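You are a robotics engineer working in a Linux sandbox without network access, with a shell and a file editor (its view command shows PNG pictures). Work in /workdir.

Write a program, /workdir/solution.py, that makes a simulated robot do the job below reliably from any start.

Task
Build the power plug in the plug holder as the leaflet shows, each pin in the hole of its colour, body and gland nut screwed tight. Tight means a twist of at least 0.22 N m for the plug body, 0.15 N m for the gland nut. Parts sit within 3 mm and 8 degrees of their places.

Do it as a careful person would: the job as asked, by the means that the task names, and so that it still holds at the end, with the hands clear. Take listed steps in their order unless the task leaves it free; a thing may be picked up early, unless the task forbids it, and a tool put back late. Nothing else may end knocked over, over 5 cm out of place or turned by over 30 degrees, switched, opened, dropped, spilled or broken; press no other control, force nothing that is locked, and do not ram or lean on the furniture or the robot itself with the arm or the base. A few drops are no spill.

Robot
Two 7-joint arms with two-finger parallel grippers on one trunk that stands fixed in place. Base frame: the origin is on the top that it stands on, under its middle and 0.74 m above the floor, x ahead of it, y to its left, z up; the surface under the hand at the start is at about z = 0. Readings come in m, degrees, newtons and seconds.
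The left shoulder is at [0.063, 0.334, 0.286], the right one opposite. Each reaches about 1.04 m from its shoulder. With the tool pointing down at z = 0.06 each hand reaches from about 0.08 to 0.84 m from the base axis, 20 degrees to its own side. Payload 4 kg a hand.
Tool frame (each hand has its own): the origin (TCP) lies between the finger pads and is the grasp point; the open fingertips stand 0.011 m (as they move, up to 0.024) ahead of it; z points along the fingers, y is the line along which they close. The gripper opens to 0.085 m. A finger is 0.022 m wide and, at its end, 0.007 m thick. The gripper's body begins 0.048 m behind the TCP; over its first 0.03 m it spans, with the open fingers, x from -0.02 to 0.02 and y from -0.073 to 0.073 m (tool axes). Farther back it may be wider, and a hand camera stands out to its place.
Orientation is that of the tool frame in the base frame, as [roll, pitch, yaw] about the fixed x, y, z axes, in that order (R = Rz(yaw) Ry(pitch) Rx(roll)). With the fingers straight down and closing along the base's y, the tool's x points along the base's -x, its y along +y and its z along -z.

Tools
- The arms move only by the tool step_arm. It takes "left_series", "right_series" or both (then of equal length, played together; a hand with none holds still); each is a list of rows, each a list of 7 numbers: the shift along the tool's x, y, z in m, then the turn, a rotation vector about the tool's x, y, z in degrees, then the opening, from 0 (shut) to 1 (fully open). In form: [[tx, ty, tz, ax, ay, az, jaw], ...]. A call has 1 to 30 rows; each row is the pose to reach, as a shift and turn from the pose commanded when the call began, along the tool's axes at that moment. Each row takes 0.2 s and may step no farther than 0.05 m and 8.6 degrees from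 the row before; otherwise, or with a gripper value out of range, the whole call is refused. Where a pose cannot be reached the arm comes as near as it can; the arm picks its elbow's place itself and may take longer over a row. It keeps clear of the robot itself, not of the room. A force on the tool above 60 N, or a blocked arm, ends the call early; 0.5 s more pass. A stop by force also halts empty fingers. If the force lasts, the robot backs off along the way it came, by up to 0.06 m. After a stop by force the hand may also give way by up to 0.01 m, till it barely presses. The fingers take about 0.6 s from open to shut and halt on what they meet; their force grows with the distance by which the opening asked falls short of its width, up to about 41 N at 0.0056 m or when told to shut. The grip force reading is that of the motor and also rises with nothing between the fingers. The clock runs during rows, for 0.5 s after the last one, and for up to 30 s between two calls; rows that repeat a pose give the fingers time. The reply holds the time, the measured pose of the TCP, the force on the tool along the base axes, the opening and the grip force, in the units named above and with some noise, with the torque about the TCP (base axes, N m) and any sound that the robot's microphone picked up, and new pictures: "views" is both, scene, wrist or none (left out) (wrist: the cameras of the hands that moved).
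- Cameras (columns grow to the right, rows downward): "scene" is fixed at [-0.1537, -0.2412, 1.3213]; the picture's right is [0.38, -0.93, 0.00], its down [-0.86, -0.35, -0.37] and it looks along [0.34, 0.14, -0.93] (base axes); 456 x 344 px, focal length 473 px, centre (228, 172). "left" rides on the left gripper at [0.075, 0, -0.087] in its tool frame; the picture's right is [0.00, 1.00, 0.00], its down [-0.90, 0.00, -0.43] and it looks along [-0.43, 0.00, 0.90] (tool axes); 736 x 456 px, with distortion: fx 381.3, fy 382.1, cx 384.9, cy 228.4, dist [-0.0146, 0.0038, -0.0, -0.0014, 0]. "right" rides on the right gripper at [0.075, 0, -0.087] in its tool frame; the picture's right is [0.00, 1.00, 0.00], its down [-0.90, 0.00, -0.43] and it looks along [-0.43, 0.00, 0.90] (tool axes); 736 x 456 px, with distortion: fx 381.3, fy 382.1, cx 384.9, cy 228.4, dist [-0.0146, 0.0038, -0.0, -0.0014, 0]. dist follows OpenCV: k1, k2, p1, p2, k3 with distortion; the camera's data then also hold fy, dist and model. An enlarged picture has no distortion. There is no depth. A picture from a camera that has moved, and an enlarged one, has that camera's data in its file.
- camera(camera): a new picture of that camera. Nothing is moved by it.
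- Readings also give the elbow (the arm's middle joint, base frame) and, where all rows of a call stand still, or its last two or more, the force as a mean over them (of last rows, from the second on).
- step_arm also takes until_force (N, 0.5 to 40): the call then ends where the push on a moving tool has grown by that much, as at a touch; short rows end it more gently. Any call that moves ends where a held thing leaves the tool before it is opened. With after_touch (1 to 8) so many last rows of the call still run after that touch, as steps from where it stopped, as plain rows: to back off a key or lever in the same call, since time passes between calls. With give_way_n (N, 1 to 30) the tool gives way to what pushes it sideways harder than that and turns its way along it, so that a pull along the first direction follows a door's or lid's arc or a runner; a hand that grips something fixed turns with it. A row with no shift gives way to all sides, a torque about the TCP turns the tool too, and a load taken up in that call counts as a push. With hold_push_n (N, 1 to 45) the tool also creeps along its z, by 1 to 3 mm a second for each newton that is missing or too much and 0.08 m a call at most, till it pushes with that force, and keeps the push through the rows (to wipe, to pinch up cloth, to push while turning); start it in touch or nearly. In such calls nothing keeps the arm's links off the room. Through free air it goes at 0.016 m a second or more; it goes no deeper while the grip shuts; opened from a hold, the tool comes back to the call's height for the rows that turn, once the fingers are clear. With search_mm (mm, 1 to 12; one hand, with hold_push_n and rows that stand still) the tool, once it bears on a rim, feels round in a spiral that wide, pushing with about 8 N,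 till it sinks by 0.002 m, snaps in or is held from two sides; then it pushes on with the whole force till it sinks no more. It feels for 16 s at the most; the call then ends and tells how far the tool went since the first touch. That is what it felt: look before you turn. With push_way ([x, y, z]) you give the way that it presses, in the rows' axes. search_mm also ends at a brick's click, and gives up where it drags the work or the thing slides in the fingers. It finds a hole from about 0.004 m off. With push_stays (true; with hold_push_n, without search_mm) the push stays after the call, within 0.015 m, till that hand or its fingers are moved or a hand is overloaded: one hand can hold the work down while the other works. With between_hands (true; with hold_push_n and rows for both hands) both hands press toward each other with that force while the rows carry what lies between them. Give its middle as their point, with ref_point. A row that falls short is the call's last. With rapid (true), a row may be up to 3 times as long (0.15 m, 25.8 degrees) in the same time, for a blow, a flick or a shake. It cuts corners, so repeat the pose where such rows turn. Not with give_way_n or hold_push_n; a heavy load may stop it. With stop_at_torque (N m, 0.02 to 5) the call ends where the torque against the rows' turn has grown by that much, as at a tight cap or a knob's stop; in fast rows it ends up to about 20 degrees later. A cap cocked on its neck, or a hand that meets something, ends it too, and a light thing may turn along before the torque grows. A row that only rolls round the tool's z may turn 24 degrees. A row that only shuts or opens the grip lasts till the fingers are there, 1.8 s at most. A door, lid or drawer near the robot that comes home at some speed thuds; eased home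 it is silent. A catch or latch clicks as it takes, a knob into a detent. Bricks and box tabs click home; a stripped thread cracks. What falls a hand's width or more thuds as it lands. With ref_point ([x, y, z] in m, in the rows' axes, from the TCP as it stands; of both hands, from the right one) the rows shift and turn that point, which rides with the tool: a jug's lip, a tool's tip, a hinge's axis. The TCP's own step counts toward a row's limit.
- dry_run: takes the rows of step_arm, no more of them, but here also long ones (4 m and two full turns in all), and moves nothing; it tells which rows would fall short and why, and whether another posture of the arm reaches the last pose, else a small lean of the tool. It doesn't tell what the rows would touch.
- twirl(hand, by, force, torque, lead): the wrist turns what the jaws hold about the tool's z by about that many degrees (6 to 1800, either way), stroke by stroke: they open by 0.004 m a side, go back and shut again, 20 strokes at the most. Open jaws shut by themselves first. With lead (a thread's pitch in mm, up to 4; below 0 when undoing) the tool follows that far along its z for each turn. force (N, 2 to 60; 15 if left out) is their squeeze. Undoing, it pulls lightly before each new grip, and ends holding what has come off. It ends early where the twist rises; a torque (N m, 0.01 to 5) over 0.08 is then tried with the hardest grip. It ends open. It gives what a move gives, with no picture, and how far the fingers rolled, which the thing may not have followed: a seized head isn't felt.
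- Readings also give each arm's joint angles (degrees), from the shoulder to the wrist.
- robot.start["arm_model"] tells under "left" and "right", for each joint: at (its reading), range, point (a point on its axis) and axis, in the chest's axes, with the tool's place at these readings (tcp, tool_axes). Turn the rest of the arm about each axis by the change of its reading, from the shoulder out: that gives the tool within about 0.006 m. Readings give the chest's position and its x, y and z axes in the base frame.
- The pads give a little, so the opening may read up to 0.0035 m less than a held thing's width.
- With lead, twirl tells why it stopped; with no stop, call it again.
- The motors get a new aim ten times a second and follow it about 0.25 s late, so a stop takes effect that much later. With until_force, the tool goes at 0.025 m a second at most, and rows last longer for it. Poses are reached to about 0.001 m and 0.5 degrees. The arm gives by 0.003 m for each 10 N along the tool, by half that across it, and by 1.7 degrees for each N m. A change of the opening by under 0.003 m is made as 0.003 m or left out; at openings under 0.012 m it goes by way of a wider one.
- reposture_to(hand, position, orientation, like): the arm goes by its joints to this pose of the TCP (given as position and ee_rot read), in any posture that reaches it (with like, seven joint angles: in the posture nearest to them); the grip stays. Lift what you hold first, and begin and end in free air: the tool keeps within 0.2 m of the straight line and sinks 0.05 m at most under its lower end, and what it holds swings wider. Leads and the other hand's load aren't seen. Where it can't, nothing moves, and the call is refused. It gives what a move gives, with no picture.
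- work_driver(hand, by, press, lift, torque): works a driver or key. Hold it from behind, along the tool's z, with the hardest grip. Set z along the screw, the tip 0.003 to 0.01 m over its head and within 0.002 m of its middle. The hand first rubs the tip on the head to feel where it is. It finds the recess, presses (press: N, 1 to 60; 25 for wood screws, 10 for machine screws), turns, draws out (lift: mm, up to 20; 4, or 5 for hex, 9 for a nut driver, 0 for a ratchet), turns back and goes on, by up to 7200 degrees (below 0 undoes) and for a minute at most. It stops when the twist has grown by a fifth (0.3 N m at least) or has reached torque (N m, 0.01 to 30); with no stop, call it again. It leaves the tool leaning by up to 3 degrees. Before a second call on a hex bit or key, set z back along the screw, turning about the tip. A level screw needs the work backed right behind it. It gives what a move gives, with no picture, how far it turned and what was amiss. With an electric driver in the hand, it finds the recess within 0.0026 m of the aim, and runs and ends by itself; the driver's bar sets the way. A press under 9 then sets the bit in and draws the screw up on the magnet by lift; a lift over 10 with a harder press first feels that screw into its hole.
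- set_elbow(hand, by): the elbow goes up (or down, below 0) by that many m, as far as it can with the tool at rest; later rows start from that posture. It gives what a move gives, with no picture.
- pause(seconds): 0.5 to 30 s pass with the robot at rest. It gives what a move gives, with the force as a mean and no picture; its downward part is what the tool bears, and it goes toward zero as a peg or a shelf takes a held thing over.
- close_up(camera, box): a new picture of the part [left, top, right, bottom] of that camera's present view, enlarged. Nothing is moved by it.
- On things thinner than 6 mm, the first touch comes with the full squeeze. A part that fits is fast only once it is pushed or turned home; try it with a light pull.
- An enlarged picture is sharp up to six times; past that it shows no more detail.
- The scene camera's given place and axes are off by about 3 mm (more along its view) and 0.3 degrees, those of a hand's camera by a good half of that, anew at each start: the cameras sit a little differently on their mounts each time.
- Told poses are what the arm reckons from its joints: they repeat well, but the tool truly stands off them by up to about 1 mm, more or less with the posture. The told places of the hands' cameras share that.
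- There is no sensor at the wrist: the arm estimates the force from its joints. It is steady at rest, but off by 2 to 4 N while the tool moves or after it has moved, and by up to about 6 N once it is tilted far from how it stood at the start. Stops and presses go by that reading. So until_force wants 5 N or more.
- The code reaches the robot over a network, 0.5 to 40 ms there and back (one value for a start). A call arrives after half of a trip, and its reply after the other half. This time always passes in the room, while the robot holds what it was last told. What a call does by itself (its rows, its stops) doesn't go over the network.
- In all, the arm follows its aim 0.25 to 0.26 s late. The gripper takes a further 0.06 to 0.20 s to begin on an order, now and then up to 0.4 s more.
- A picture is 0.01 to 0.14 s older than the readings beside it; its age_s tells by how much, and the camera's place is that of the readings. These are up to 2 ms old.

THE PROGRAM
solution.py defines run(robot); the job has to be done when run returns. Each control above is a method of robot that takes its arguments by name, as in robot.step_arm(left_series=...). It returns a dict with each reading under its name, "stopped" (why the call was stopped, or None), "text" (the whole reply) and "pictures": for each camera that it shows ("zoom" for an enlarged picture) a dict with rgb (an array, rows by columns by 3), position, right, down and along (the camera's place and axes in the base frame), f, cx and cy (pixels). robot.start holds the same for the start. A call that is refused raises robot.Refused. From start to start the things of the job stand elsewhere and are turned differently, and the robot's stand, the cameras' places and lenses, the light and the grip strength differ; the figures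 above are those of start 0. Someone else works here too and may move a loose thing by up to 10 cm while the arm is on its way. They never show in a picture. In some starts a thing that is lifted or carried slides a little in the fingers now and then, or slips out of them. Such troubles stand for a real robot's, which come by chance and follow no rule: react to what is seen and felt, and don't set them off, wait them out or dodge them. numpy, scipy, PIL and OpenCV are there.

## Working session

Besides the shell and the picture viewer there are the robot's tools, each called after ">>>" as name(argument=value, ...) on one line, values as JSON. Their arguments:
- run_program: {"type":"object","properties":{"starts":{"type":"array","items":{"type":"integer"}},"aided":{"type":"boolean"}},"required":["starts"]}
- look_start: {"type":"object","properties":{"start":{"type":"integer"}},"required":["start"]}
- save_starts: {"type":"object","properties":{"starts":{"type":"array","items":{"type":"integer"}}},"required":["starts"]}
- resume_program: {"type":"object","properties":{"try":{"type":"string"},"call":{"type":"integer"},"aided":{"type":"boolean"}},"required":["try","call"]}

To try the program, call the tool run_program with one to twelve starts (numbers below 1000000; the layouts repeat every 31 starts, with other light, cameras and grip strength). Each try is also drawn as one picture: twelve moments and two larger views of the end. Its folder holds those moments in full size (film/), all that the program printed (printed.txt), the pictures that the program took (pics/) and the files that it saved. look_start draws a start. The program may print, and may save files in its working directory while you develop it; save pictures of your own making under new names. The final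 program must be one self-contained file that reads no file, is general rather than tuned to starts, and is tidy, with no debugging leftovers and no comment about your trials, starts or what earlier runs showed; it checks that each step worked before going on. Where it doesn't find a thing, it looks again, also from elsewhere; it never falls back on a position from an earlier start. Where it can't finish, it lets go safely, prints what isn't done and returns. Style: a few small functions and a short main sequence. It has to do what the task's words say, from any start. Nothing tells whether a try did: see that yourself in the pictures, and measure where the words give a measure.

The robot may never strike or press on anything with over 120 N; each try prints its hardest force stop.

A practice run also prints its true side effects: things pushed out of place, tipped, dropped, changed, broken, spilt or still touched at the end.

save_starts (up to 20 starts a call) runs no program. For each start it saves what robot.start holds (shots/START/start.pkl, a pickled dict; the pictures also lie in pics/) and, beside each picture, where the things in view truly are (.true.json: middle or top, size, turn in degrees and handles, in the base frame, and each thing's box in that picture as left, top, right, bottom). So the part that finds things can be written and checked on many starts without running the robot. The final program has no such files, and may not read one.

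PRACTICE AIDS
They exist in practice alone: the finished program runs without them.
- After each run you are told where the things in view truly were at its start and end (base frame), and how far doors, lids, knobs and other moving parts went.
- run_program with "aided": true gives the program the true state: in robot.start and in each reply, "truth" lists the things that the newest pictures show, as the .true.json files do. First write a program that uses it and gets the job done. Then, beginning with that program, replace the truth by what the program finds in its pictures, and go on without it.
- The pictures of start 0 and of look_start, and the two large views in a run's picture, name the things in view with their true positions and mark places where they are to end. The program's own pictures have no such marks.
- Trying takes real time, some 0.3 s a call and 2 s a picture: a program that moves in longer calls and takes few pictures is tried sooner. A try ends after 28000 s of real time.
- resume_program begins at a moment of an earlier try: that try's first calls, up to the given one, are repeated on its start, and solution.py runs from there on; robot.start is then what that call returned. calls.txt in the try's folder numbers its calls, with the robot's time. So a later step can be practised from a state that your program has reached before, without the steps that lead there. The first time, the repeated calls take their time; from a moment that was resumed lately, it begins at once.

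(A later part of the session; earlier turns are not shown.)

```bash
cd /workdir; cat src/7_job.py
```

```text
# ---------------------------------------------------------------- the plug

@dataclass(eq=False)
class Part(Thing):
    """A part of the plug. Heights are above its own bottom."""
    width: float  # between the fingers
    hold: float  # how far down the fingers take it
    base: Thing  # what it goes onto
    seat: np.ndarray  # its pose on the base
    clear: float  # how far down there is room for the fingers once it is seated
    slack: float  # so far above its seat it has surely entered
    spins: int = 0  # in how many turns it fits; 0 for any
    thread: tuple = None  # lead (mm), travel and twist
    last_seen = socket = None
    misses, play = 0, 0.016
    fell = verified = upset = on_plug = tight = False

    is_pin = property(lambda self: isinstance(self.shape, Pin))
    lying = property(lambda self: 45 < tilt(self.pose) < 135)
    on_mat = property(lambda self: carry(self.pose, self.shape.hull)[:, 2].min() < 0.004)
    loose = property(lambda self: self.width + self.play)
    place = property(lambda self: self.base.pose @ self.seat @ lift(-self.thread[1] if self.tight else 0))

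    def fills(self, opening):
        return 0.4 * self.width < opening < self.width + 0.005

    def lose(self, point):
        self.pose, self.last_seen, self.fell, self.verified, self.on_plug = None, point, True, False, False

    def grasps(self, lean):
        """Tool poses with that lean that take the part as it lies."""
        if self.lying:
            spots = carry(self.pose, [(0, 0, z) for z in ((0.076, 0.048, 0.03, 0.012) if self.is_pin else [self.hold + 0.005])])
            spots[:, 2] = np.maximum(spots[:, 2] - 0.008, 0.001)
            yaws = np.degrees(np.arctan2(self.pose[1, 2], self.pose[0, 2])) + np.array([0, 180])
        else:
            spots = carry(self.pose, [(0, 0, self.hold if tilt(self.pose) < 90 else min(0.016, self.shape.height - 0.003))])
            yaws = [heading(self.pose) + yaw for yaw in range(0, 360, 15) if self.shape is not CARRIER or abs(wrap(yaw, 180)) <= 45]
        corner = frame((-0.007 * np.sign(lean), 0.0268 * (self.shape is RING), -Fingers(self.width).tip))
        return [frame(spot) @ lift(0.004 * abs(np.sin(np.radians(lean)))) @ pointing(yaw, lean) @ corner for spot in spots for yaw in yaws]

    def lowest(self, grasp):
        """The height of the fingertips' lowest corner on the part."""
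        return carry(grasp, [(x, 0, Fingers(self.width).tip) for x in (-0.01, 0.01)])[:, 2].min()

    def seatable(self, grasp):
        return abs(lean_of(grasp)) < 65 and self.clear - self.lowest(grasp) < self.slack - 0.001


def plug(holder):
    """The parts in the leaflet's order."""
    shell = Part("shell", SHELL, "red", 0.0587, 0.032, holder, lift(0.010), 0.024, 0.003, spins=1)
    carrier = Part("carrier", CARRIER, "light", 0.0449, 0.021, shell, lift(0.044), 0.018, 0.009, spins=1)
    pins = [Part(f"{colour} pin", shape, "any", 0.0108, shape.height - 0.017, carrier,
                 frame(np.r_[hole, 50.5] / 1000) @ lift(-shape.height), shape.height + 0.002, 0.038)
            for colour, hole, shape in zip(PIN_COLOURS, HOLES, [EARTH_PIN] + 4 * [PIN])]
    body = Part("body", BODY, "light", 0.0583, 0.023, shell, lift(0.061), 0, 0.003, thread=(3, 0.006, 0.45))
    return [shell, carrier, *pins,
            Part("retainer", RETAINER, "yellow", 0.0484, 0.0025, carrier, lift(0.032), -0.01, 0.005, spins=5),
            Part("ring", RING, "yellow", 0.005, 0.003, shell, lift(0.047), 0.05, 0.055),
            body,
            Part("cage", CAGE, "light", 0.0275, 0.018, body, lift(0.064), 0.013, 0.009),
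            Part("grommet", GROMMET, "black", 0.0268, 0.017, body, lift(0.072), 0.014, 0.009),
            Part("nut", NUT, "red", 0.0449, 0.012, body, lift(0.0745), 0, 0.003, thread=(2.5, 0.0065, 0.35))]


def lean_of(tool):
    return np.degrees(np.arctan2(-tool[2, 0], -tool[2, 2]))


def yaw_of(tool):
    return np.degrees(np.arctan2(-tool[0, 1], tool[1, 1]))


def awkwardness(lean):
    return 0.03 * abs(lean) + 0.01 * max(lean, 0)


def cheapest(ways):
    return min(filter(None, ways), key=lambda way: way.cost, default=None)


def flipped(shape, pose):
    return pose @ lift(shape.height) @ turn("x", 180)


def hooked(bearing):
    """The pose of a ring, on its seat, that hangs on the shell's neck with its high side at the bearing."""
    return turn("z", bearing) @ frame((-0.0013, 0, 0.012)) @ turn("y", -14) @ lift(-0.004)


def stripes(view, cage):
    """How strongly the near wall of the cage is striped towards its top."""
    eye = carry(inv(cage), view.eye)
    angles = np.arctan2(eye[1], eye[0]) + np.linspace(-1, 1, 60)
    band = np.c_[0.014 * np.cos(angles), 0.014 * np.sin(angles), 0.0195 + 0 * angles]
    return np.abs(np.diff(sample(view.rgb, view.pixels(carry(cage, band))).mean(1))).sum()


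def keyed_by_colour(view, carrier):
    """The carrier's pose, turned by so many holes that their colours agree."""
    costs = colour_costs(view, carry(carrier, np.array([circle(6.3, 30, *hole)[:, 0] for hole in HOLES]) / 1000))
    return carrier @ turn("z", 72 * np.argmin([np.trace(np.roll(costs, -step, 0)) for step in range(5)]))


# ---------------------------------------------------------------- the job

class Job:
    VIEWPOINTS = [(0.28, -0.26, 180), (0.08, -0.14, 0), (0.28, 0.26, 180), (0.08, 0.14, 0), (0.16, 0.42, -120),
                  (0.3, 0, 180), (0.3, 0.42, -120), (0.16, -0.42, 120), (0.2, 0.1, 90), (0.2, -0.1, -90)]
    LEANS = (0, -15, 15, -30, 30, -45, 45, -60, 60)

    def __init__(self, robot):
        self.holder, self.rack = Thing("holder", HOLDER, "light"), Thing("rack", RACK, "light")
        self.parts, self.stack = plug(self.holder), [self.holder]
        self.bench = Bench([self.holder, self.rack, *self.parts])
        left, right = self.hands = [Hand(robot, side, self.bench) for side in ("left", "right")]
        left.other, right.other = right, left

    pieces = property(lambda self: [(thing.shape, thing.pose) for thing in self.stack])
    top = property(lambda self: max(thing.pose[2, 3] + thing.shape.height for thing in self.stack))

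    def reach(self, runs, openings, ignore=(), extra=0):
        """Bring whichever hand does it best to any of the runs, each of which may cost extra. Gives the way."""
        ways = []
        for hand in self.hands:
            for way, cost in zip(hand.ways(runs, openings, ignore), np.broadcast_to(extra, len(runs))):
                if way:
                    way.cost += cost + 0.4 * hand.parked
                    ways.append(way)
        if not ways:
            raise Trouble("neither hand has room there")
        way = cheapest(ways)
        way.hand.travel(way)
        return way

    # ------------------------------------------------------------ finding

    def aim_camera(self, point, yaw, distance=0.5, leans=(-25, 0)):
        """Bring a hand's camera to look at the point, if possible with that yaw and the first lean."""
        turns, leans = np.array(list(itertools.product(range(-180, 180, 20), leans))).T
        back = frame(-carry(Hand.CAMERA, (0, 0, distance)))
        runs = [[frame(point) @ pointing(yaw + angle, lean) @ back] for angle, lean in zip(turns, leans)]
        return self.reach(runs, [Fingers.OPEN], extra=0.015 * np.abs(turns) + 0.04 * np.abs(leans - leans[0])).hand

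    def search(self, things, viewpoints, first=1):
        """Look down from one viewpoint after another, the first few at least, till all things are found."""
        views = []
        for count, (x, y, yaw) in enumerate(viewpoints, 1):
            try:
                views.append(self.aim_camera((x, y, 0), yaw).glance())
                self.bench.note(views[-1])
            except Trouble as trouble:
                print(f"No look at [{x:.2f}, {y:.2f}]: {trouble}.")
            for thing in things * (count >= first):
                if thing.pose is None:
                    thing.pose = find(thing, views, self.bench, least=0.6 if count < len(viewpoints) else 0.45)
            if all(thing.pose is not None for thing in things):
                self.bench.chart()
                return views
        raise Trouble("the " + " and the ".join(thing.name for thing in things if thing.pose is None) + " can't be found")

    def survey(self):
        """Find all things, the holder's mark, and which pin stands where in the rack."""
        for hand in self.hands:
            x, y, z = hand.aim[:3, 3]
            hand.move(frame((x - 0.1, np.clip(y, -0.36, 0.36), z + 0.1), hand.aim[:3, :3]))
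            hand.glance()
        loose = sorted((part for part in self.parts if not part.is_pin), key=lambda part: -part.shape.height)
        views = self.search([self.holder, self.rack, *loose], self.VIEWPOINTS, first=5)
        sides, mark = [self.holder.pose, self.holder.pose @ turn("z", 180)], circle(3, 10, x=43.3)[:, 0] / 1000
        self.holder.pose = max(sides, key=lambda pose: sum(sample(view.masks["yellow"], view.pixels(carry(pose, mark))).sum() for view in views))
        self.read_rack()

    def read_rack(self):
        for yaw in (180, 0, 90):
            hand = self.aim_camera(self.rack.centre + [0, 0, 0.04], heading(self.rack.pose) + yaw, 0.28, leans=[0])
            view = hand.look(RACK, self.rack.pose @ lift(0.03), margin=0.03)
            pieces = [(RACK, self.rack.pose), *((PIN, self.rack.pose @ socket) for socket in SOCKETS)]
            score, motion = fit(view, pieces, self.rack.pose, [4, 4, 1, 0.2, 0.2, 3], hand.fingers)
            if score > 0.3:
                self.rack.pose = motion @ self.rack.pose
                poses = [self.rack.pose @ socket for socket in SOCKETS]
                fronts = [0.0053 * (view.eye - pose[:3, 3]) / np.linalg.norm((view.eye - pose[:3, 3])[:2]) * [1, 1, 0] for pose in poses]
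                sleeves = [carry(pose, np.linspace((0, 0, 0.069), (0, 0, 0.079), 9)) + front for pose, front in zip(poses, fronts)]
                pins = [part for part in self.parts if part.is_pin]
                for socket, colour in zip(*linear_sum_assignment(colour_costs(view, np.array(sleeves)))):
                    pins[colour].pose = pins[colour].socket = poses[socket]
                return
        raise Trouble("the pins don't show in the rack")

    def sight(self, hand, part, afresh):
        """Measure a loose part closely; afresh, also which way round it is. Tells whether it is there."""
        view, shape = hand.look(part.shape, part.pose, margin=0.012), part.shape
        hiding = hand.fingers + [(RACK, self.rack.pose)] + self.pieces * (not part.on_mat)
        poses = [part.pose] + [flipped(shape, part.pose)] * int(afresh and part.fell and shape.height > shape.radius)
        spread = [1, 5, 5, 8, 4, 0.01] if part.lying else [5, 5, 1, 0.3, 0.3, 8 if part.spins else 0.01]
        if part.lying and abs(part.pose[2, 1]) > 0.7:
            spread = [5, 1, 5, 4, 8, 0.01]
        fits = [measure(view, shape, [pose], spread, hiding) for pose in poses]
        if afresh and part.spins:
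            fits = [measure(view, shape, likely_spins(view, shape, pose, hiding), [1, 1, 1, 0.3, 0.3, 4], hiding) for _, pose in fits]
        score, pose = best(fits)
        if score < 0.25 or part.on_mat and match(view, part, pose)[0] < 0.3:
            return False
        if shape is CARRIER and tilt(pose) < 45:
            pose = keyed_by_colour(view, pose)
        if shape is CAGE:
            pose = max(pose, flipped(shape, pose), key=lambda pose: stripes(view, pose))
        part.pose, part.verified = pose, True
        return True

    def sight_stack(self, hand, hiding=()):
        """Measure the holder with all that is in it."""
        view = hand.look(HOLDER, self.holder.pose @ np.diag([0.8, 0.8, self.top / HOLDER.height, 1]), margin=0.004)
        score, motion = fit(view, self.pieces, self.holder.pose, [3, 3, 1, 0.2, 0.2, 2], [*hand.fingers, *hiding])
        if score < 0.25:
            hand.barred.append(hand.way.poses[0])
            raise Trouble("the plug doesn't show in the holder")
        for thing in self.stack:
            thing.pose = motion @ thing.pose
        return view, motion

    def sight_held(self, hand, part):
        """Measure how the part sits in the fingers, where it may have slid or swung."""
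        pose = hand.pose @ inv(hand.grasp)
        view, hiding = hand.look(part.shape, pose, margin=0.012), hand.fingers + self.pieces
        pivot = frame(carry(hand.pose, (0, 0, Fingers(part.width).tip - 0.008)), hand.pose[:3, :3])
        fits = []
        for slide, swing in ((0, 0), (0.004, 0), (0.008, 0), (0.002, 0.12), (0.002, -0.12)):
            start, doubt = lift(-slide) @ nudge([0, 0, 0, 0, swing, 0], pivot) @ pose, 2 if slide else 1
            score, motion = fit(view, [(part.shape, start)], pivot, doubt * np.array([1.5, 0.5, 1.5, 0.3, 2, 2 if part.spins else 0.3]), hiding)
            fits.append((score - 0.05 * doubt, motion @ start))
        score, pose = best(fits)
        if score < 0.2:
            raise Trouble(f"the {part.name} doesn't show in the fingers")
        hand.grasp = inv(pose) @ hand.pose
        return pose

    # ------------------------------------------------------------ planning

    def rise(self, part, grasp):
        """How far above its seat the part is clear of the plug, and the fingers are clear of the seated part."""
        return 0.012 + max(self.top - part.place[2, 3], part.shape.height - part.lowest(grasp))

    def placings(self, hand, part, grasps):
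        """For each grasp, the best way to seat the part: from beside the plug, where the camera sees both, over it and down."""
        spins = [turn("z", angle) for angle in range(0, 360, 360 // part.spins if part.spins else 15)]
        top, runs = np.r_[self.holder.pose[:2, 3], self.top], []
        for grasp in grasps:
            column, row = np.int32(hand.lens.size * [0.52, 0.27])
            if silhouette(hand.camera(grasp), part.shape, np.eye(4))[:row + 20, column].any():
                column *= 0.45
            for spin in spins:
                seated = part.place @ spin @ grasp
                above = lift(self.rise(part, grasp)) @ seated
                aside = top - hand.camera(above).at_height((column, row), self.top)
                runs.append([lift(max(0, part.clear - part.lowest(grasp))) @ seated, above, frame(aside / 2) @ above, frame(aside) @ above])
        ways = hand.ways(runs, [part.width, Fingers.OPEN], [*self.stack, part])
        return [cheapest(ways[start:start + len(spins)]) for start in range(0, len(ways), len(spins))]

    def settings(self, hand, part, grasp):
        """The best way to set the part down where both hands have room for it: upright if the grasp allows it."""
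        spots = self.bench.GRID[::4, ::4][self.bench.mat[::4, ::4]]
        room = self.bench.gap(np.insert(spots + [0, 0, 0.06], 3, 0, axis=1), [part]) > 0.0599
        for thing in self.bench.things:
            if thing.pose is not None and thing is not part:
                room &= thing.gap(spots) > 0.075
        spots = spots[room]
        far = sum(np.abs(np.linalg.norm(spots - each.arm.base, axis=1) - 0.42) for each in (hand, *self.hands))
        for pose in [np.eye(4)] * (not part.is_pin) + [laid(part.shape), laid(part.shape) @ turn("z", 180)]:
            tool = pose @ turn("z", -yaw_of(grasp)) @ grasp
            later = [pointing(0, np.copysign(45, -pose[0, 2] * np.cos(np.radians(yaw_of(tool)))))] * int(tilt(pose) > 45)
            runs = [[frame(spot) @ turn("z", yaw) @ tool for tool in (*(frame(tool[:3, 3]) @ turn("z", yaw_of(tool)) @ each for each in later), lift(0.002) @ tool, lift(0.03) @ tool)]
                    for spot in spots[np.argsort(far)[:6]] for yaw in range(0, 360, 30)]
            way = runs and abs(lean_of(tool)) < 65 and cheapest(hand.ways(runs, [part.width, part.loose], [part]))
            if way:
                way.cost += 2 * (tilt(pose) > 45)
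                return way
        return None

    def pickings(self, hand, part, lean):
        """The ways to take the part with that lean, the best first."""
        top, runs = carry(part.pose, part.shape.hull)[:, 2].max(), []
        for tool in part.grasps(lean):
            near = lift(top + 0.02 - carry(tool, (0, 0, Fingers(part.width).tip))[2]) @ tool
            runs.append([tool, lift(0.015) @ tool, near, near @ lift(-0.07)])
        ignore = [part] if part.on_mat else [part, *self.stack]
        return sorted(filter(None, hand.ways(runs, [part.width, part.loose], ignore)), key=lambda way: way.cost)

    def plan(self, part):
        """The best way to take the part so that it can be seated, or else so that it can be set down in a better place."""
        plans, ways = [], []
        for lean, hand in itertools.product(self.LEANS, self.hands):
            if plans and min(cost for cost, _ in plans) < awkwardness(lean) + 1.2 and not part.lying:
                break
            picks = self.pickings(hand, part, lean)[:None if part.spins or part.lying else 2]
            ways += [(way.cost + awkwardness(lean), way) for way in picks[:1]]
            picks = [way for way in picks if part.seatable(inv(part.pose) @ way.poses[0]) and not (part.spins and part.lying)]
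            for pick, placing in zip(picks, self.placings(hand, part, [inv(part.pose) @ way.poses[0] for way in picks]) if picks else ()):
                if placing:
                    cost = pick.cost + placing.cost + 0.2 * hand.parked + awkwardness(lean) / 2 + awkwardness(lean_of(placing.poses[0]))
                    plans.append((cost + 0.1 * np.abs(placing.posture - pick.posture).max() * (part.spins == 1), pick))
        for cost, pick in ways if not plans else ():
            setting = self.settings(pick.hand, part, inv(part.pose) @ pick.poses[0])
            if setting:
                plans.append((cost + setting.cost, pick))
        return min(plans, key=lambda plan: plan[0], default=(0, None))[1]

    # ------------------------------------------------------------ handling

    def dismiss(self, part):
        """The part is not where it was thought to be."""
        if not part.verified:
            part.mistaken += (part.centre,)
        part.lose(part.centre)

    def find_again(self, part):
        """Look for a lost part: a pin first in its socket, then on the bench from where it was last seen, then on the plug."""
        if part.socket is not None:
            part.pose, part.socket, part.fell = part.socket, None, False
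            return
        try:
            self.search([part], [(*part.last_seen[:2], 180), *self.VIEWPOINTS])
        except Trouble:
            part.pose, part.on_plug, part.mistaken = part.place, True, ()
            raise

    def pick(self, part):
        """Look at the part from far and from near. If it lies as planned, take it."""
        way, planned = self.plan(part), part.pose
        if not way and part.play > 0.008:
            part.play = 0.008
            return None
        if not way:
            self.dismiss(part)
            raise Trouble(f"there is no room to take the {part.name}")
        hand, (tool, _, near, _) = way.hand, way.poses
        hand.travel(way)
        for afresh in (True, False):
            if not afresh:
                hand.move(near)
            if not self.sight(hand, part, afresh):
                return self.dismiss(part)
            if part.spins > 1:
                part.pose = part.pose @ turn("z", -72 * round(heading(inv(planned) @ part.pose) / 72))
            change = inv(planned) @ part.pose
            if np.linalg.norm(change[:3, 3]) > 0.006 or np.linalg.norm(rotvec(change)) > 8:
                return None
        tool, near = part.pose @ inv(planned) @ [tool, near]
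        hand.jaw = part.loose
        hand.move(near, rest=2)
        hand.move(tool, until_force=10, step=0.005)
        if np.linalg.norm((hand.pose - tool)[:3, 3]) < 0.003:
            hand.grip(0)
            if part.fills(hand.opening):
                hand.held, hand.grasp, part.upset, part.misses = part, inv(part.pose) @ hand.pose, part.lying, 0
            else:
                hand.grip(part.loose)
        hand.move(near, step=0.02)
        if not hand.held:
            hand.barred.append(way.poses[0])
            raise Trouble(f"the fingers missed the {part.name}")

    def put(self, hand, part):
        """Put the held part on the plug; if this grasp won't do for that, set it down to take it anew."""
        fit_for_it = part.misses < 3 and part.seatable(hand.grasp) and not (part.spins and part.upset)
        way = fit_for_it and self.placings(hand, part, [hand.grasp])[0]
        part.misses += 1
        if way:
            hand.travel(way)
            self.insert(hand, part)
        else:
            self.set_down(hand, part)

    def insert(self, hand, part):
        """Measure the held part and its place, lower it in, and let go if it has entered."""
        held = self.sight_held(hand, part)
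        view, _ = self.sight_stack(hand, [(part.shape, held)])
        hiding = [piece for piece in self.pieces if piece[1] is not part.base.pose] + hand.fingers + [(part.shape, held)]
        score, pose = measure(view, part.base.shape, [part.base.pose], [0.5, 0.5, 0.2, 0.05, 0.05, 2], hiding)
        place = (pose if score > 0.3 else part.base.pose) @ part.seat
        spin = heading(inv(place) @ held)
        seated = place @ turn("z", spin - wrap(spin, 360 / part.spins) if part.spins else spin) @ hand.grasp
        above = lift(self.rise(part, hand.grasp)) @ seated
        hand.move(above, step=0.02)
        hand.move(lift(max(-0.003, part.clear - part.lowest(hand.grasp))) @ seated, until_force=10, step=0.004)
        if (hand.pose - seated)[2, 3] > part.slack:
            hand.feel_in()
        if (hand.pose - seated)[2, 3] < part.slack:
            hand.let_go(part.loose)
            part.pose, part.on_plug, hand.jaw = place, True, Fingers.OPEN
        hand.move(above, step=0.02)
        if hand.held:
            raise Trouble(f"the {part.name} didn't go in")

    def set_down(self, hand, part):
        way = self.settings(hand, part, hand.grasp)
        if not way:
            raise Trouble(f"there is no room to set the {part.name} down")
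        hand.travel(way)
        down = lift(-0.002) @ way.poses[-2]
        hand.move(lift(-0.003) @ down, until_force=8, step=0.003)
        hand.let_go(part.loose)
        part.pose = down @ inv(hand.grasp)
        hand.move(lift(0.08) @ down, step=0.02)

    def over_plug(self, part, runs, openings=(Fingers.OPEN,), extra=0):
        """Bring a hand over the part on the plug along the best of the runs. Gives the hand, and the run as measured from there."""
        way = self.reach(runs, openings, [*self.stack, part], extra)
        motion = self.sight_stack(way.hand, [(part.shape, part.pose)])[1]
        part.pose = motion @ part.pose
        return way.hand, motion @ way.poses

    def check(self, part):
        """Measure the part on the plug, from another side after each miss. Tells whether it sits in its place."""
        swing = 90 * (part.misses > 1)
        yaws, yaw = np.arange(0, 360, 15), next(yaw_of(hand.aim) for hand in self.hands if not hand.parked)
        spot = frame((*self.holder.pose[:2, 3], max(self.top, part.place[2, 3] + part.shape.height) + 0.04))
        hand, _ = self.over_plug(part, [[spot @ pointing(yaw + angle, 0)] for angle in yaws], extra=0.02 * np.maximum(swing - np.abs(wrap(yaws)), 0))
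        view = hand.look(part.shape, part.place @ lift(0.005), margin=0.012)
        if part.shape is RING:
            poses, spread = [part.place @ hooked(bearing) for bearing in range(0, 360, 45)], [0.7, 0.7, 2, 4, 4, 0.01]
        else:
            poses, spread = [part.place @ lift(height) for height in (0.008, 0.018)], [1, 1, 3, 1, 1, 3 if part.spins else 0.01]
        seated, raised = (measure(view, part.shape, some, spread, hand.fingers + self.pieces) for some in ([part.place], poses))
        score, part.pose = best([(seated[0] + 0.03, seated[1]), raised])
        if score < (0.25 if part.shape is CAGE else 0.38):
            part.lose(part.place[:3, 3])
            raise Trouble(f"the {part.name} doesn't show on the plug")
        change = inv(part.place) @ part.pose
        return abs(change[2, 3]) < 0.0025 and tilt(change) < 4

    def unhook(self, ring):
        """Stroke the low side of a ring that hangs on the shell's neck upwards, so that it comes level and drops."""
        low = np.degrees(np.arctan2(ring.pose[1, 2], ring.pose[0, 2]))
        half, tip = Fingers.OPEN / 2, Fingers(Fingers.OPEN).tip
        path = [(0.025, 0.002), (0.033, 0.002), (half, 0.002), (half, 0.08)]
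        runs = [[frame(ring.place[:3, 3]) @ turn("z", low) @ frame((radius - half, 0, height + tip)) @ pointing(yaw, 0)
                 for radius, height in path] for yaw in (-90, 90)]
        hand, (pressed, near, beside, above) = self.over_plug(ring, runs)
        if hand.move(beside, until_force=10, step=0.005):
            hand.move(near, step=0.005)
            hand.move(pressed, until_force=10, step=0.001)
            touching = frame((pressed - near)[:3, 3] / 16) @ hand.aim
            hand.move(touching, lift(0.012) @ touching, step=0.001)
            hand.move(lift(0.012) @ beside, step=0.004)
        hand.move(above)

    def press_home(self, ring):
        """Press the ring down onto the shoulder with both fingertips. Tells whether it got there."""
        opening = 0.0545
        home = frame(ring.place[:3, 3]) @ lift(RING.height + Fingers(opening).tip)
        runs = [[home @ lift(height) @ pointing(yaw, 0) for height in (0, 0.07)] for yaw in range(0, 360, 15)]
        hand, (home, above) = self.over_plug(ring, runs, [opening, Fingers.OPEN])
        hand.grip(opening)
        hand.move(lift(-0.003) @ home, until_force=10, step=0.004)
        there = (hand.pose - home)[2, 3] < 0.002
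        hand.move(above, step=0.02)
        return there

    def screw(self, part):
        """Turn the part home, in short strokes so that the hand's camera stays clear."""
        lead, _, twist = part.thread
        grip = frame(part.pose[:3, 3]) @ lift(part.hold + Fingers(part.width).tip)
        runs = [[*(grip @ pointing(yaw - angle, 0) for angle in (90, 45, -10, 0)), lift(part.shape.height + 0.01) @ grip @ pointing(yaw, 0)]
                for yaw in range(0, 360, 15)]
        hand, (*_, start, above) = self.over_plug(part, runs, [part.width, part.loose])
        hand.jaw = part.loose
        hand.move(start, until_force=10, step=0.005)
        for _ in range(24):
            stopped = hand.call("twirl", hand=hand.side, by=75, force=20, torque=twist, lead=lead)
            hand.aim, part.tight = hand.pose, "rose to the torque" in (stopped or "")
            hand.move(frame((*start[:2, 3], hand.pose[2, 3]), start[:3, :3]))
            if part.tight:
                break
        hand.jaw = Fingers.OPEN
        hand.move(above)

    def finish(self, part):
        """Look at a part that is on the plug and do what it still needs. Tells whether it needed nothing."""
        seated = self.check(part)
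        if part.shape is RING and tilt(part.pose) < 11:
            part.misses += 1
            if self.press_home(part):
                part.pose = part.place
                return True
        elif seated and (part.tight or not part.thread):
            return True
        elif seated:
            self.screw(part)
        elif part.shape is RING:
            self.unhook(part)
        elif part.tight:
            raise Trouble(f"the {part.name} is tight but not home")
        else:
            part.on_plug = False
            raise Trouble(f"the {part.name} doesn't sit in its place")
        return False

    def build_in(self, part):
        """Take whichever step the part needs next, till it is in its place."""
        for _ in range(30):
            try:
                hand = next((hand for hand in self.hands if hand.held), None)
                if hand:
                    self.put(hand, part)
                elif part.pose is None:
                    self.find_again(part)
                elif not part.on_plug:
                    self.pick(part)
                elif self.finish(part):
                    return self.stack.append(part)
            except Trouble as trouble:
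                print(f"Trying again: {trouble}.")
        raise Trouble(f"the {part.name} could not be built in")

    def withdraw(self):
        for hand in self.hands:
            try:
                if hand.held:
                    self.set_down(hand, hand.held)
                hand.park()
            except Trouble as trouble:
                print(f"The {hand.side} hand stays where it is: {trouble}.")


def run(robot):
    job = Job(robot)
    try:
        job.survey()
        for part in job.parts:
            job.build_in(part)
    except Trouble as trouble:
        print(f"Not done: {', '.join(part.name for part in job.parts if part not in job.stack)}, because {trouble}.")
    job.withdraw()
```

```bash
cd /workdir; cat src/1_geometry.py src/2_shapes.py src/3_vision.py
```

```text
"""Builds the power plug in its holder.

Every part is a turned shape of known outline. The hand cameras find the parts by colour and silhouette, and
measure them by fitting their edges. Each part is measured again in the fingers, together with the plug below it,
just before it goes in, and once more after it was let go.
"""
import copy
import itertools
import warnings
from dataclasses import dataclass
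from functools import cached_property

import cv2
import numpy as np
from scipy.ndimage import binary_dilation, binary_fill_holes, binary_opening, distance_transform_edt, label
from scipy.optimize import linear_sum_assignment
from scipy.spatial import KDTree
from scipy.spatial.transform import Rotation, Slerp

inv = np.linalg.inv
warnings.filterwarnings("ignore", "Gimbal lock")


class Trouble(Exception):
    """A step did not work out."""


# ---------------------------------------------------------------- poses

def frame(position=(0, 0, 0), rotation=np.eye(3)):
    pose = np.eye(4)
    pose[:3, :3], pose[:3, 3] = rotation, position
    return pose


def turn(axes, degrees):
    return frame(rotation=Rotation.from_euler(axes, degrees, degrees=True).as_matrix())


def lift(z):
    return frame((0, 0, z))


def pointing(yaw, lean):
    """Fingers down with the camera towards -x, leant about the closing line, then turned about the vertical."""
    return turn("yz", [180 - lean, yaw])


def carry(pose, points):
    return np.asarray(points) @ pose[:3, :3].T + pose[:3, 3]


def nudge(six, pivot=np.eye(4)):
    """The motion by a shift and a rotation vector, both in the axes of the pivot."""
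    return pivot @ frame(six[:3], Rotation.from_rotvec(six[3:]).as_matrix()) @ inv(pivot)


def rotvec(pose):
    return Rotation.from_matrix(pose[..., :3, :3]).as_rotvec(degrees=True)


def tilt(pose):
    return np.degrees(np.arccos(np.clip(pose[2, 2], -1, 1)))


def heading(pose):
    return np.degrees(np.arctan2(pose[1, 0] - pose[0, 1], pose[0, 0] + pose[1, 1]))


def paced(poses, step):
    """Poses along the chain of the given ones, after its first, no more than the step and 8 degrees apart."""
    points, spins = poses[:, :3, 3], Rotation.from_matrix(poses[:, :3, :3])
    angles = np.degrees((spins[:-1].inv() * spins[1:]).magnitude())
    times = np.cumsum([0, *np.maximum(np.linalg.norm(np.diff(points, axis=0), axis=1) / step, angles / 8) + 1e-6])
    ticks = np.linspace(0, times[-1], int(np.ceil(times[-1])) + 1)[1:]
    points = np.transpose([np.interp(ticks, times, values) for values in points.T])
    return np.array([frame(point, spin) for point, spin in zip(points, Slerp(times, spins)(ticks).as_matrix())])


def wrap(angle, period=360):
    return (angle + period / 2) % period - period / 2


# ---------------------------------------------------------------- the parts' shapes (mm, z up, keys towards +x)

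def circle(r, z, x=0.0, y=0.0):
    """A circle as short pieces of edge."""
    angles = np.linspace(0, 2 * np.pi, int(np.clip(3 * r, 14, 60)), endpoint=False)[:, None] + [-0.01, 0.01]
    return np.stack([x + r * np.cos(angles), y + r * np.sin(angles), z + 0 * angles], -1)


def line(*corners):
    """A chain of lines as short pieces of edge."""
    pieces = []
    for a, b in itertools.pairwise(np.array(corners, float)):
        length = np.linalg.norm(b - a)
        count = int(np.clip(length / 1.2, 2, 24))
        pieces.append(a + (b - a) * ((np.arange(count)[:, None] + 0.5) / count + np.array([-0.1, 0.1]) / length)[..., None])
    return np.concatenate(pieces)


def mirrored(*corners):
    return np.concatenate([line(*corners), line(*corners) * [1, -1, 1]])


class Shape:
    """A turned shape.

    outline: its section as (radius, height); corners given as lists show no rim.
    blocks: what it takes up, as (half length, half width, rounding, bottom, top).
    marks: further edges.  slot: half width and bottom of a cut through the wall."""

    def __init__(self, outline, blocks, marks=(), slot=(0, 0)):
        self.outline, self.blocks, self.slot = np.array(outline, float), np.array(blocks) / 1000, slot
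        self.radius, self.height = self.blocks[:, 2].max(), self.blocks[:, 4].max()
        section = cv2.fillPoly(np.zeros((1000, 700), np.uint8), [np.int32(10 * self.outline + [0, 50])], 1)
        self.section = cv2.erode(section, np.ones((5, 5)))
        rims = [circle(*corner) for corner in outline if isinstance(corner, tuple)]
        self.fixed = np.concatenate([*(rim[~self.in_slot(rim[:, 0])] for rim in rims), *marks])
        rounds = circle(7, 0)[:, 0] / 7
        self.hulls = [np.vstack([r * rounds + np.sign(rounds) * [a, b, 0] + [0, 0, z] for z in ends]) for a, b, r, *ends in self.blocks]
        self.hull = np.vstack(self.hulls)

    def in_slot(self, mm):
        return (mm[..., 0] > 0) & (np.abs(mm[..., 1]) < self.slot[0]) & (mm[..., 2] > self.slot[1])

    def holds(self, points):
        mm = 1000 * points
        row = np.clip(10 * mm[..., 2] + 50.5, 0, 999).astype(int)
        column = np.clip(10 * np.hypot(mm[..., 0], mm[..., 1]) + 0.5, 0, 699).astype(int)
        return (self.section[row, column] > 0) & ~self.in_slot(mm)

    def edges(self, eye):
        """Its rims and marks, and its flanks as they show from the eye, in m."""
        pieces = [self.fixed]
        away, bearing = 1000 * np.hypot(eye[0], eye[1]) + 1e-6, np.arctan2(eye[1], eye[0])
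        for (r0, z0), (r1, z1) in itertools.pairwise(self.outline):
            cosine = (r0 + (r1 - r0) / (z1 - z0) * (1000 * eye[2] - z0)) / away if z1 - z0 > 2 else 1
            for angle in bearing + np.arccos(cosine) * np.array([-1, 1]) if abs(cosine) < 0.9 else ():
                pieces.append(line(*[(r * np.cos(angle), r * np.sin(angle), z) for r, z in ((r0, z0), (r1, z1))]))
        return np.concatenate(pieces) / 1000


class Rack(Shape):
    def holds(self, points):
        return block_gap(points, self.blocks[-1]) < -0.0003


class Pin(Shape):
    def __init__(self, shaft, length):
        head = [(6.7, -21), (6.7, -18.6), (5.5, -18.6), (5.5, -2), (4.05, 0), (2.75, 0)]
        super().__init__([[0, 0], [shaft / 2, 0], [shaft, 2], [shaft, length - 21], *((r, length + z) for r, z in head),
                          [2.75, length - 8], [0, length - 8]],
                         [(0, 0, shaft, 0, length - 21), (0, 0, 6.7, length - 21, length - 18), (0, 0, 5.5, length - 18, length)])


class Fingers:
    """The fingers at an opening, in the tool frame (m)."""
    OPEN = 0.085

    def __init__(self, opening):
        self.half = opening / 2
        self.tip = np.sqrt(0.0565 ** 2 - (self.half - 0.0058) ** 2) - 0.0323

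    def holds(self, points):
        x, y, back = np.abs(points[..., 0]), np.abs(points[..., 1]) - self.half, self.tip - points[..., 2]
        pad = (x < 0.0115) & (y > 0) & (y < np.where(back > 0.005, 0.014, 0.0075)) & (back > -0.0005)
        return pad | ((x < 0.02) & (back > 0.04) & (y > np.interp(points[..., 2], [-0.05, -0.02], [-self.half, 0])))

    def edges(self, eye):
        """The edges of the pads when fully open, as the hand's own camera sees them."""
        return np.concatenate([mirrored((11, 49.1, 5), (11, 49.1, -26.8), (11, 43.94, -26.8)),
                               mirrored((11, 43.94, 5), (11, 43.94, -26.8), (-11, 43.94, -26.8)),
                               mirrored((-11, 42.66, -26.8), (-11, 42.66, 5)),
                               mirrored((-6, 42.66, 10.6), (6, 42.66, 10.6)),
                               mirrored((10, 43.7, 8.5), (10, 48.1, 8.5))]) / 1000

    def balls(self):
        """Balls (x, y, z, radius) that cover the hand, with a margin."""
        half, tip = self.half, self.tip
        side = [(x, half + y, tip - back, 0.0015) for x in (-0.0105, 0, 0.0105)
                for y, back in ((0.0005, 0.0015), (0.0065, 0.0015), (0.012, 0.008))]
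        side += [(x, half + 0.007, tip - back, 0.008) for x in (-0.005, 0.005) for back in (0.016, 0.03)]
        side += [(0, half + 0.018, tip - 0.05, 0.023), (0, 0.6 * half + 0.032, -0.055, 0.022),
                 (0, 0.056, -0.075, 0.023), (0.05, 0.026, -0.146, 0.034)]
        middle = [(0, 0, -0.088, 0.042), (0, 0, -0.122, 0.048), (0.08, 0, -0.097, 0.027), (0.052, 0, -0.11, 0.02)]
        return np.array(side + [(x, -y, z, r) for x, y, z, r in side] + middle)


class Bare:
    """Only the edges of a shape: it hides nothing."""

    def __init__(self, shape):
        self.edges = shape.edges

    def holds(self, points):
        return np.zeros(points.shape[:-1], bool)


HOLES = [(15.15 * np.cos(a), 15.15 * np.sin(a)) for a in np.radians(72 * np.arange(5))]  # in the order of the colours
PIN_COLOURS = {"green": (25, 140, 55), "brown": (125, 70, 30), "black": (30, 32, 32), "grey": (140, 145, 148), "blue": (20, 85, 190)}
SOCKETS = [frame((0, 0.038 * place, 0.0065)) for place in range(-2, 3)]

HOLDER = Shape([[29.85, 10], [38.2, 10], (38.2, 35), (30.9, 35), (29.85, 30.6), (29.85, 10)],
               [(44, 50, 6, 0, 10), (0, 0, 38.2, 0, 35)],
               [mirrored((44, 56, 10), (-44, 56, 10)), mirrored((50, 50, 10), (50, 0, 10)),
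                mirrored((-50, 50, 10), (-50, 0, 10)), mirrored((36.9, 9.8, 35), (29.9, 7.9, 35)),
                mirrored((38.3, 0, 10), (38.3, 6.9, 10), (48.25, 6.9, 10), (48.25, 0, 10)),
                *(circle(4, 11.8, x, y) for x in (-40, 40) for y in (-46, 46))], slot=(10.5, 0))
RACK = Rack([[0, 0]], [(17, 112, 0, 0, 4), (13.5, 95, 0, 0, 36)], [mirrored((13.5, 0, 36), (13.5, 95, 36), (-13.5, 95, 36), (-13.5, 0, 36))])
SHELL = Shape([(24.9, 0), (28.8, 0), [28.8, 39], [29.55, 40.5], (29.55, 47), (25.7, 47), (25.7, 63.3), (25, 64), (23.8, 64),
               (23.1, 63.2), (23.1, 44), (20, 44), [20, 41], [24.9, 41]],
              [(0, 0, 29.5, 0, 47), (0, 0, 25.7, 0, 64)],
              [mirrored((24.9, 6.5, 47), (24.9, 6.5, 63.3), (22.4, 6.2, 63.9), (22.2, 6.2, 47))], slot=(7, 47.5))
CARRIER = Shape([[0, 0], [21.4, 0], (22.55, 1.2), (22.55, 30), [0, 30]], [(0, 0, 22.5, 0, 30)],
                [*(circle(7.08, 30, *hole) for hole in HOLES), circle(5.55, 30, *HOLES[0]),
                 *(circle(4.53, 30, *hole) for hole in HOLES[1:]), circle(4.3, 0, *HOLES[0]),
                 *(circle(3.3, 0, *hole) for hole in HOLES[1:]), mirrored((22, 5.35, 30), (24.8, 5.35, 30), (24.8, 0, 30))])
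PIN, EARTH_PIN = Pin(2.75, 83), Pin(3.8, 85)
RETAINER = Shape([[0, 0], (24.25, 0.2), (24.25, 11.6), [0, 11.6]], [(0, 0, 24.2, 0, 12)],
                 [circle(5.95, 11.4, *hole) for hole in HOLES])
RING = Shape([(26.1, 0.2), (29.45, 0.2), (29.45, 7.6), (26.1, 7.6)], [(0, 0, 29.5, 0, 8)])
BODY = Shape([(26.8, 0), (29.4, 0), (29.4, 42), (18.7, 62.5), [18.7, 64.5], [17.2, 64.5], (17.2, 78.8), (14.6, 78.8), [14.6, 60],
              [26.8, 40]], [(0, 0, 29.5, 0, 42), (0, 0, 24.5, 0, 52), (0, 0, 19.5, 0, 63), (0, 0, 17.3, 0, 79)])
CAGE = Shape([(11.85, 0), (14.1, 0), (14.1, 23.4), [13.4, 24], (12.9, 24), (11.85, 23)], [(0, 0, 14.1, 0, 24)])
GROMMET = Shape([[7, 0], [10.7, 0], (11.35, 0.7), [11.35, 16], (13.45, 16), (13.45, 24.3), [12.4, 25], [7.8, 25], (7.05, 24.2)],
                [(0, 0, 11.4, 0, 16), (0, 0, 13.5, 16, 25)])
NUT = Shape([[18, 0], (22.5, 0), (22.5, 28.4), (20.1, 33), (8.92, 33), (8.92, 28.5), [18, 28.5]], [(0, 0, 22.5, 0, 33)])
# ---------------------------------------------------------------- measuring by edges

class Camera:
    """A pinhole camera with the lens of the picture."""

    def __init__(self, picture, pose):
        self.lens = np.array([[picture["f"], 0, picture["cx"]], [0, picture.get("fy", picture["f"]), picture["cy"]], [0, 0, 1.0]])
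        self.lens[:2, 2] -= 0.5
        self.size, self.pose = np.array(picture["rgb"].shape[1::-1]), pose

    eye = property(lambda self: self.pose[:3, 3])

    def but(self, **changes):
        changed = copy.copy(self)
        vars(changed).update(changes)
        return changed

    def pixels(self, points):
        seen = (np.asarray(points) - self.eye) @ self.pose[:3, :3] @ self.lens.T
        return seen[..., :2] / np.maximum(seen[..., 2:], 1e-6)

    def at_height(self, pixels, z):
        rays = np.insert(np.asarray(pixels, float), 2, 1, axis=-1) @ inv(self.lens).T @ self.pose[:3, :3].T
        return self.eye + rays * ((z - self.eye[2]) / rays[..., 2:])

    def pixel_size(self, point):
        """In mm, at the point."""
        return 1000 * (point - self.eye) @ self.pose[:3, 2] / self.lens[0, 0]

    def shows(self, pixels, border=2):
        return ((pixels >= border) & (pixels < self.size - border)).all(-1)


class View(Camera):
    """A picture together with its camera."""

    def __init__(self, picture, pose):
        super().__init__(picture, pose)
        self.rgb = np.ascontiguousarray(picture["rgb"])
        if "dist" in picture:
            self.rgb = cv2.undistort(self.rgb, self.lens, np.array(picture["dist"], float))
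        tone = cv2.GaussianBlur(np.sqrt(self.rgb.astype(np.float32) / 255 + 0.01), (0, 0), 0.8)
        self.slopes = [cv2.Sobel(tone, cv2.CV_32F, i, 1 - i, scale=1 / 8) for i in (1, 0)]

    @cached_property
    def masks(self):
        """Where the picture shows the mat, and where each colour of the parts."""
        smooth = cv2.GaussianBlur(self.rgb.astype(np.float32) / 255, (0, 0), 0.5)
        hue, saturation, value = cv2.split(cv2.cvtColor(smooth, cv2.COLOR_RGB2HSV))
        teal = (hue > 138) & (hue < 182) & (saturation > 0.4) & (value > 0.15)
        tint, rich, bright = np.percentile([hue[teal], saturation[teal], value[teal]], 60, axis=1) if teal.any() else (160, 0.6, 0.5)
        pale, dark = saturation < 0.58 * rich, value < 0.5 * bright
        mat = (np.abs(hue - tint) < 15) & ~pale & (value > 0.3 * bright)
        masks = {"mat": mat, "any": ~mat, "light": pale & ~dark, "black": dark, "yellow": ~pale & ~dark & (hue > 17) & (hue < 90),
                 "red": binary_dilation(~pale & (value > 0.3 * bright) & (np.abs(wrap(hue + 3)) < 20))}
        return {name: mask.astype(np.float32) for name, mask in masks.items()}

    @cached_property
    def maps(self):
        """At half size, how clearly an edge runs in each of twelve directions."""
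        du, dv = (cv2.resize(slope, None, fx=0.5, fy=0.5, interpolation=cv2.INTER_AREA) for slope in self.slopes)
        power = [np.linalg.norm(du * np.cos(a) + dv * np.sin(a), axis=2) for a in np.arange(12) * np.pi / 12]
        clear = [np.maximum(power[i] - power[i - 6], 0) for i in range(12)]
        return np.stack([cv2.GaussianBlur(c / (c + 0.015), (0, 0), 1.0) for c in clear])

    def contrast(self, edges, offsets):
        """How sharply the colour changes across the edges, and not along them, so many pixels beside them."""
        pixels, normals = (values[:, None] for values in traces(self, edges))
        du, dv = (sample(slope, pixels + offsets[:, None] * normals) for slope in self.slopes)
        across = np.linalg.norm(du * normals[..., :1] + dv * normals[..., 1:], axis=-1)
        along = np.linalg.norm(dv * normals[..., :1] - du * normals[..., 1:], axis=-1)
        return np.maximum(across - along, 0)


def sample(image, pixels):
    grid = pixels.reshape(-1, pixels.shape[-2], 2).astype(np.float32)
    return cv2.remap(image, grid, None, cv2.INTER_LINEAR).reshape(pixels.shape[:-1] + image.shape[2:])


def visible_edges(view, pieces, hiding=()):
    """The edges of the (shape, pose) pieces that neither they nor the hiding ones cover."""
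    edges = np.concatenate([carry(pose, shape.edges(carry(inv(pose), view.eye))) for shape, pose in pieces])
    edges = edges[view.shows(view.pixels(edges[:, 0]))]
    rays = view.eye - edges[:, 0]
    steps = np.r_[0.0004:0.004:0.0006, 0.004:np.linalg.norm(rays, axis=1).max(initial=0) - 0.04:0.0016][:, None, None]
    probes = edges[:, 0] + steps * rays / np.linalg.norm(rays, axis=1, keepdims=True)
    free = np.ones(len(edges), bool)
    for shape, pose in [*pieces, *hiding]:
        free &= ~shape.holds(carry(inv(pose), probes)).any(0)
    return edges[free]


def traces(view, edges):
    """Where the edges lie in the picture, and their normals there."""
    ends = view.pixels(edges)
    normals = (ends[:, 1] - ends[:, 0])[:, ::-1] * [1, -1]
    return ends.mean(1), normals / (np.linalg.norm(normals, axis=1, keepdims=True) + 1e-9)


def sway(view, points, pivot):
    """How the points move in the picture with each of the six motions about the pivot."""
    return np.stack([view.pixels(carry(nudge(six, pivot), points)) - view.pixels(points) for six in 1e-5 * np.eye(6)], -1) / 1e-5


def best_shift(view, edges, pivot, spread):
    """The motion, within the spread, whose shift in the picture lays the edges on most contrast."""
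    pixels, normals = traces(view, edges)
    gain = sway(view, edges[:, 0], pivot).mean(0) * spread
    cover = gain @ gain.T + np.eye(2)
    wide, high = np.minimum(1.5 * np.sqrt(np.diag(cover)), 100).astype(int)
    maps = np.pad(view.maps, ((0, 0), (high, high + 1), (wide, wide + 1)))
    kinds = np.round(np.arctan2(normals[:, 1], normals[:, 0]) * 12 / np.pi).astype(int) % 12
    corners = np.round((pixels - 0.5) / 2).astype(int)
    votes = sum(maps[kind, v:v + 2 * high + 1, u:u + 2 * wide + 1] for kind, (u, v) in zip(kinds, corners))
    shifts = 2.0 * np.stack(np.meshgrid(np.arange(-wide, wide + 1), np.arange(-high, high + 1)), -1)
    votes = votes * (1 - 0.02 * np.sum(shifts @ inv(cover) * shifts, -1))
    return spread * (gain.T @ np.linalg.solve(cover, shifts.reshape(-1, 2)[votes.argmax()]))


def fit(view, pieces, pivot, spread, hiding=()):
    """The share of the pieces' edges that the picture shows, and the motion that lays them there.

    The spread holds the doubt about the pose, in mm and degrees along the axes of the pivot."""
    spread, six = np.r_[np.array(spread[:3]) / 1000, np.radians(spread[3:])], np.zeros(6)
    for width in (None, 6, 4, 2.5, 1.5):
        edges = visible_edges(view, [(shape, nudge(six, pivot) @ pose) for shape, pose in pieces], hiding)
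        if len(edges) < 20:
            return 0.0, np.eye(4)
        if width is None:
            six = best_shift(view, edges, pivot, spread * [1, 1, 1, 0, 0, 0])
            continue
        gain = np.einsum("ni,nij->nj", traces(view, edges)[1], sway(view, edges[:, 0], pivot)) * spread
        offsets, step = np.linspace(-3 * width, 3 * width, 31), np.zeros(6)
        contrast = view.contrast(edges, offsets)
        for _ in range(6):
            near = contrast ** 2 * np.exp(-0.5 * ((offsets - (gain @ step)[:, None]) / width) ** 2) + 1e-12
            weight = near.max(1) / (near.max(1) + 0.015 ** 2) / width ** 2
            pull = gain.T @ (weight * (near @ offsets) / near.sum(1)) - 4 * six / (spread + 1e-12)
            step = np.linalg.solve(gain.T * weight @ gain + 4 * np.eye(6), pull)
        six = six + step * spread
    peak = contrast[:, 12:19].max(1)
    return np.mean(peak / (peak + 0.01) * (peak >= 0.8 * contrast[:, 5:26].max(1))), nudge(six, pivot)


def measure(view, shape, poses, spread, hiding=()):
    """The best score, and its pose, of a shape that is fitted from each of the poses."""
    fits = [fit(view, [(shape, pose)], pose @ lift(shape.height / 2), spread, hiding) for pose in poses]
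    return best((score, motion @ pose) for (score, motion), pose in zip(fits, poses))


def likely_spins(view, shape, pose, hiding):
    """The few turns of the pose about its axis at which the picture shows most of the shape's edges."""
    poses = np.array([pose @ turn("z", angle) for angle in range(0, 360, 3)])
    peaks = [view.contrast(visible_edges(view, [(shape, pose)], hiding), np.arange(-4, 5)).max(1) for pose in poses]
    votes = np.array([np.sum(peak / (peak + 0.01) - 0.4) for peak in peaks])
    votes[(votes < np.roll(votes, 1)) | (votes < np.roll(votes, -1))] = -np.inf
    return poses[np.argsort(-votes)[:3]]


def best(results):
    return max(results, key=lambda result: result[0])


def colour_costs(view, patches):
    """How unlike each of the five patches of points is to each pin colour."""
    seen = np.median(sample(view.rgb, view.pixels(patches)), axis=1)
    known = np.array(list(PIN_COLOURS.values()), float)
    return np.linalg.norm(seen[:, None] / seen.mean() - known / known.mean(), axis=2)
```

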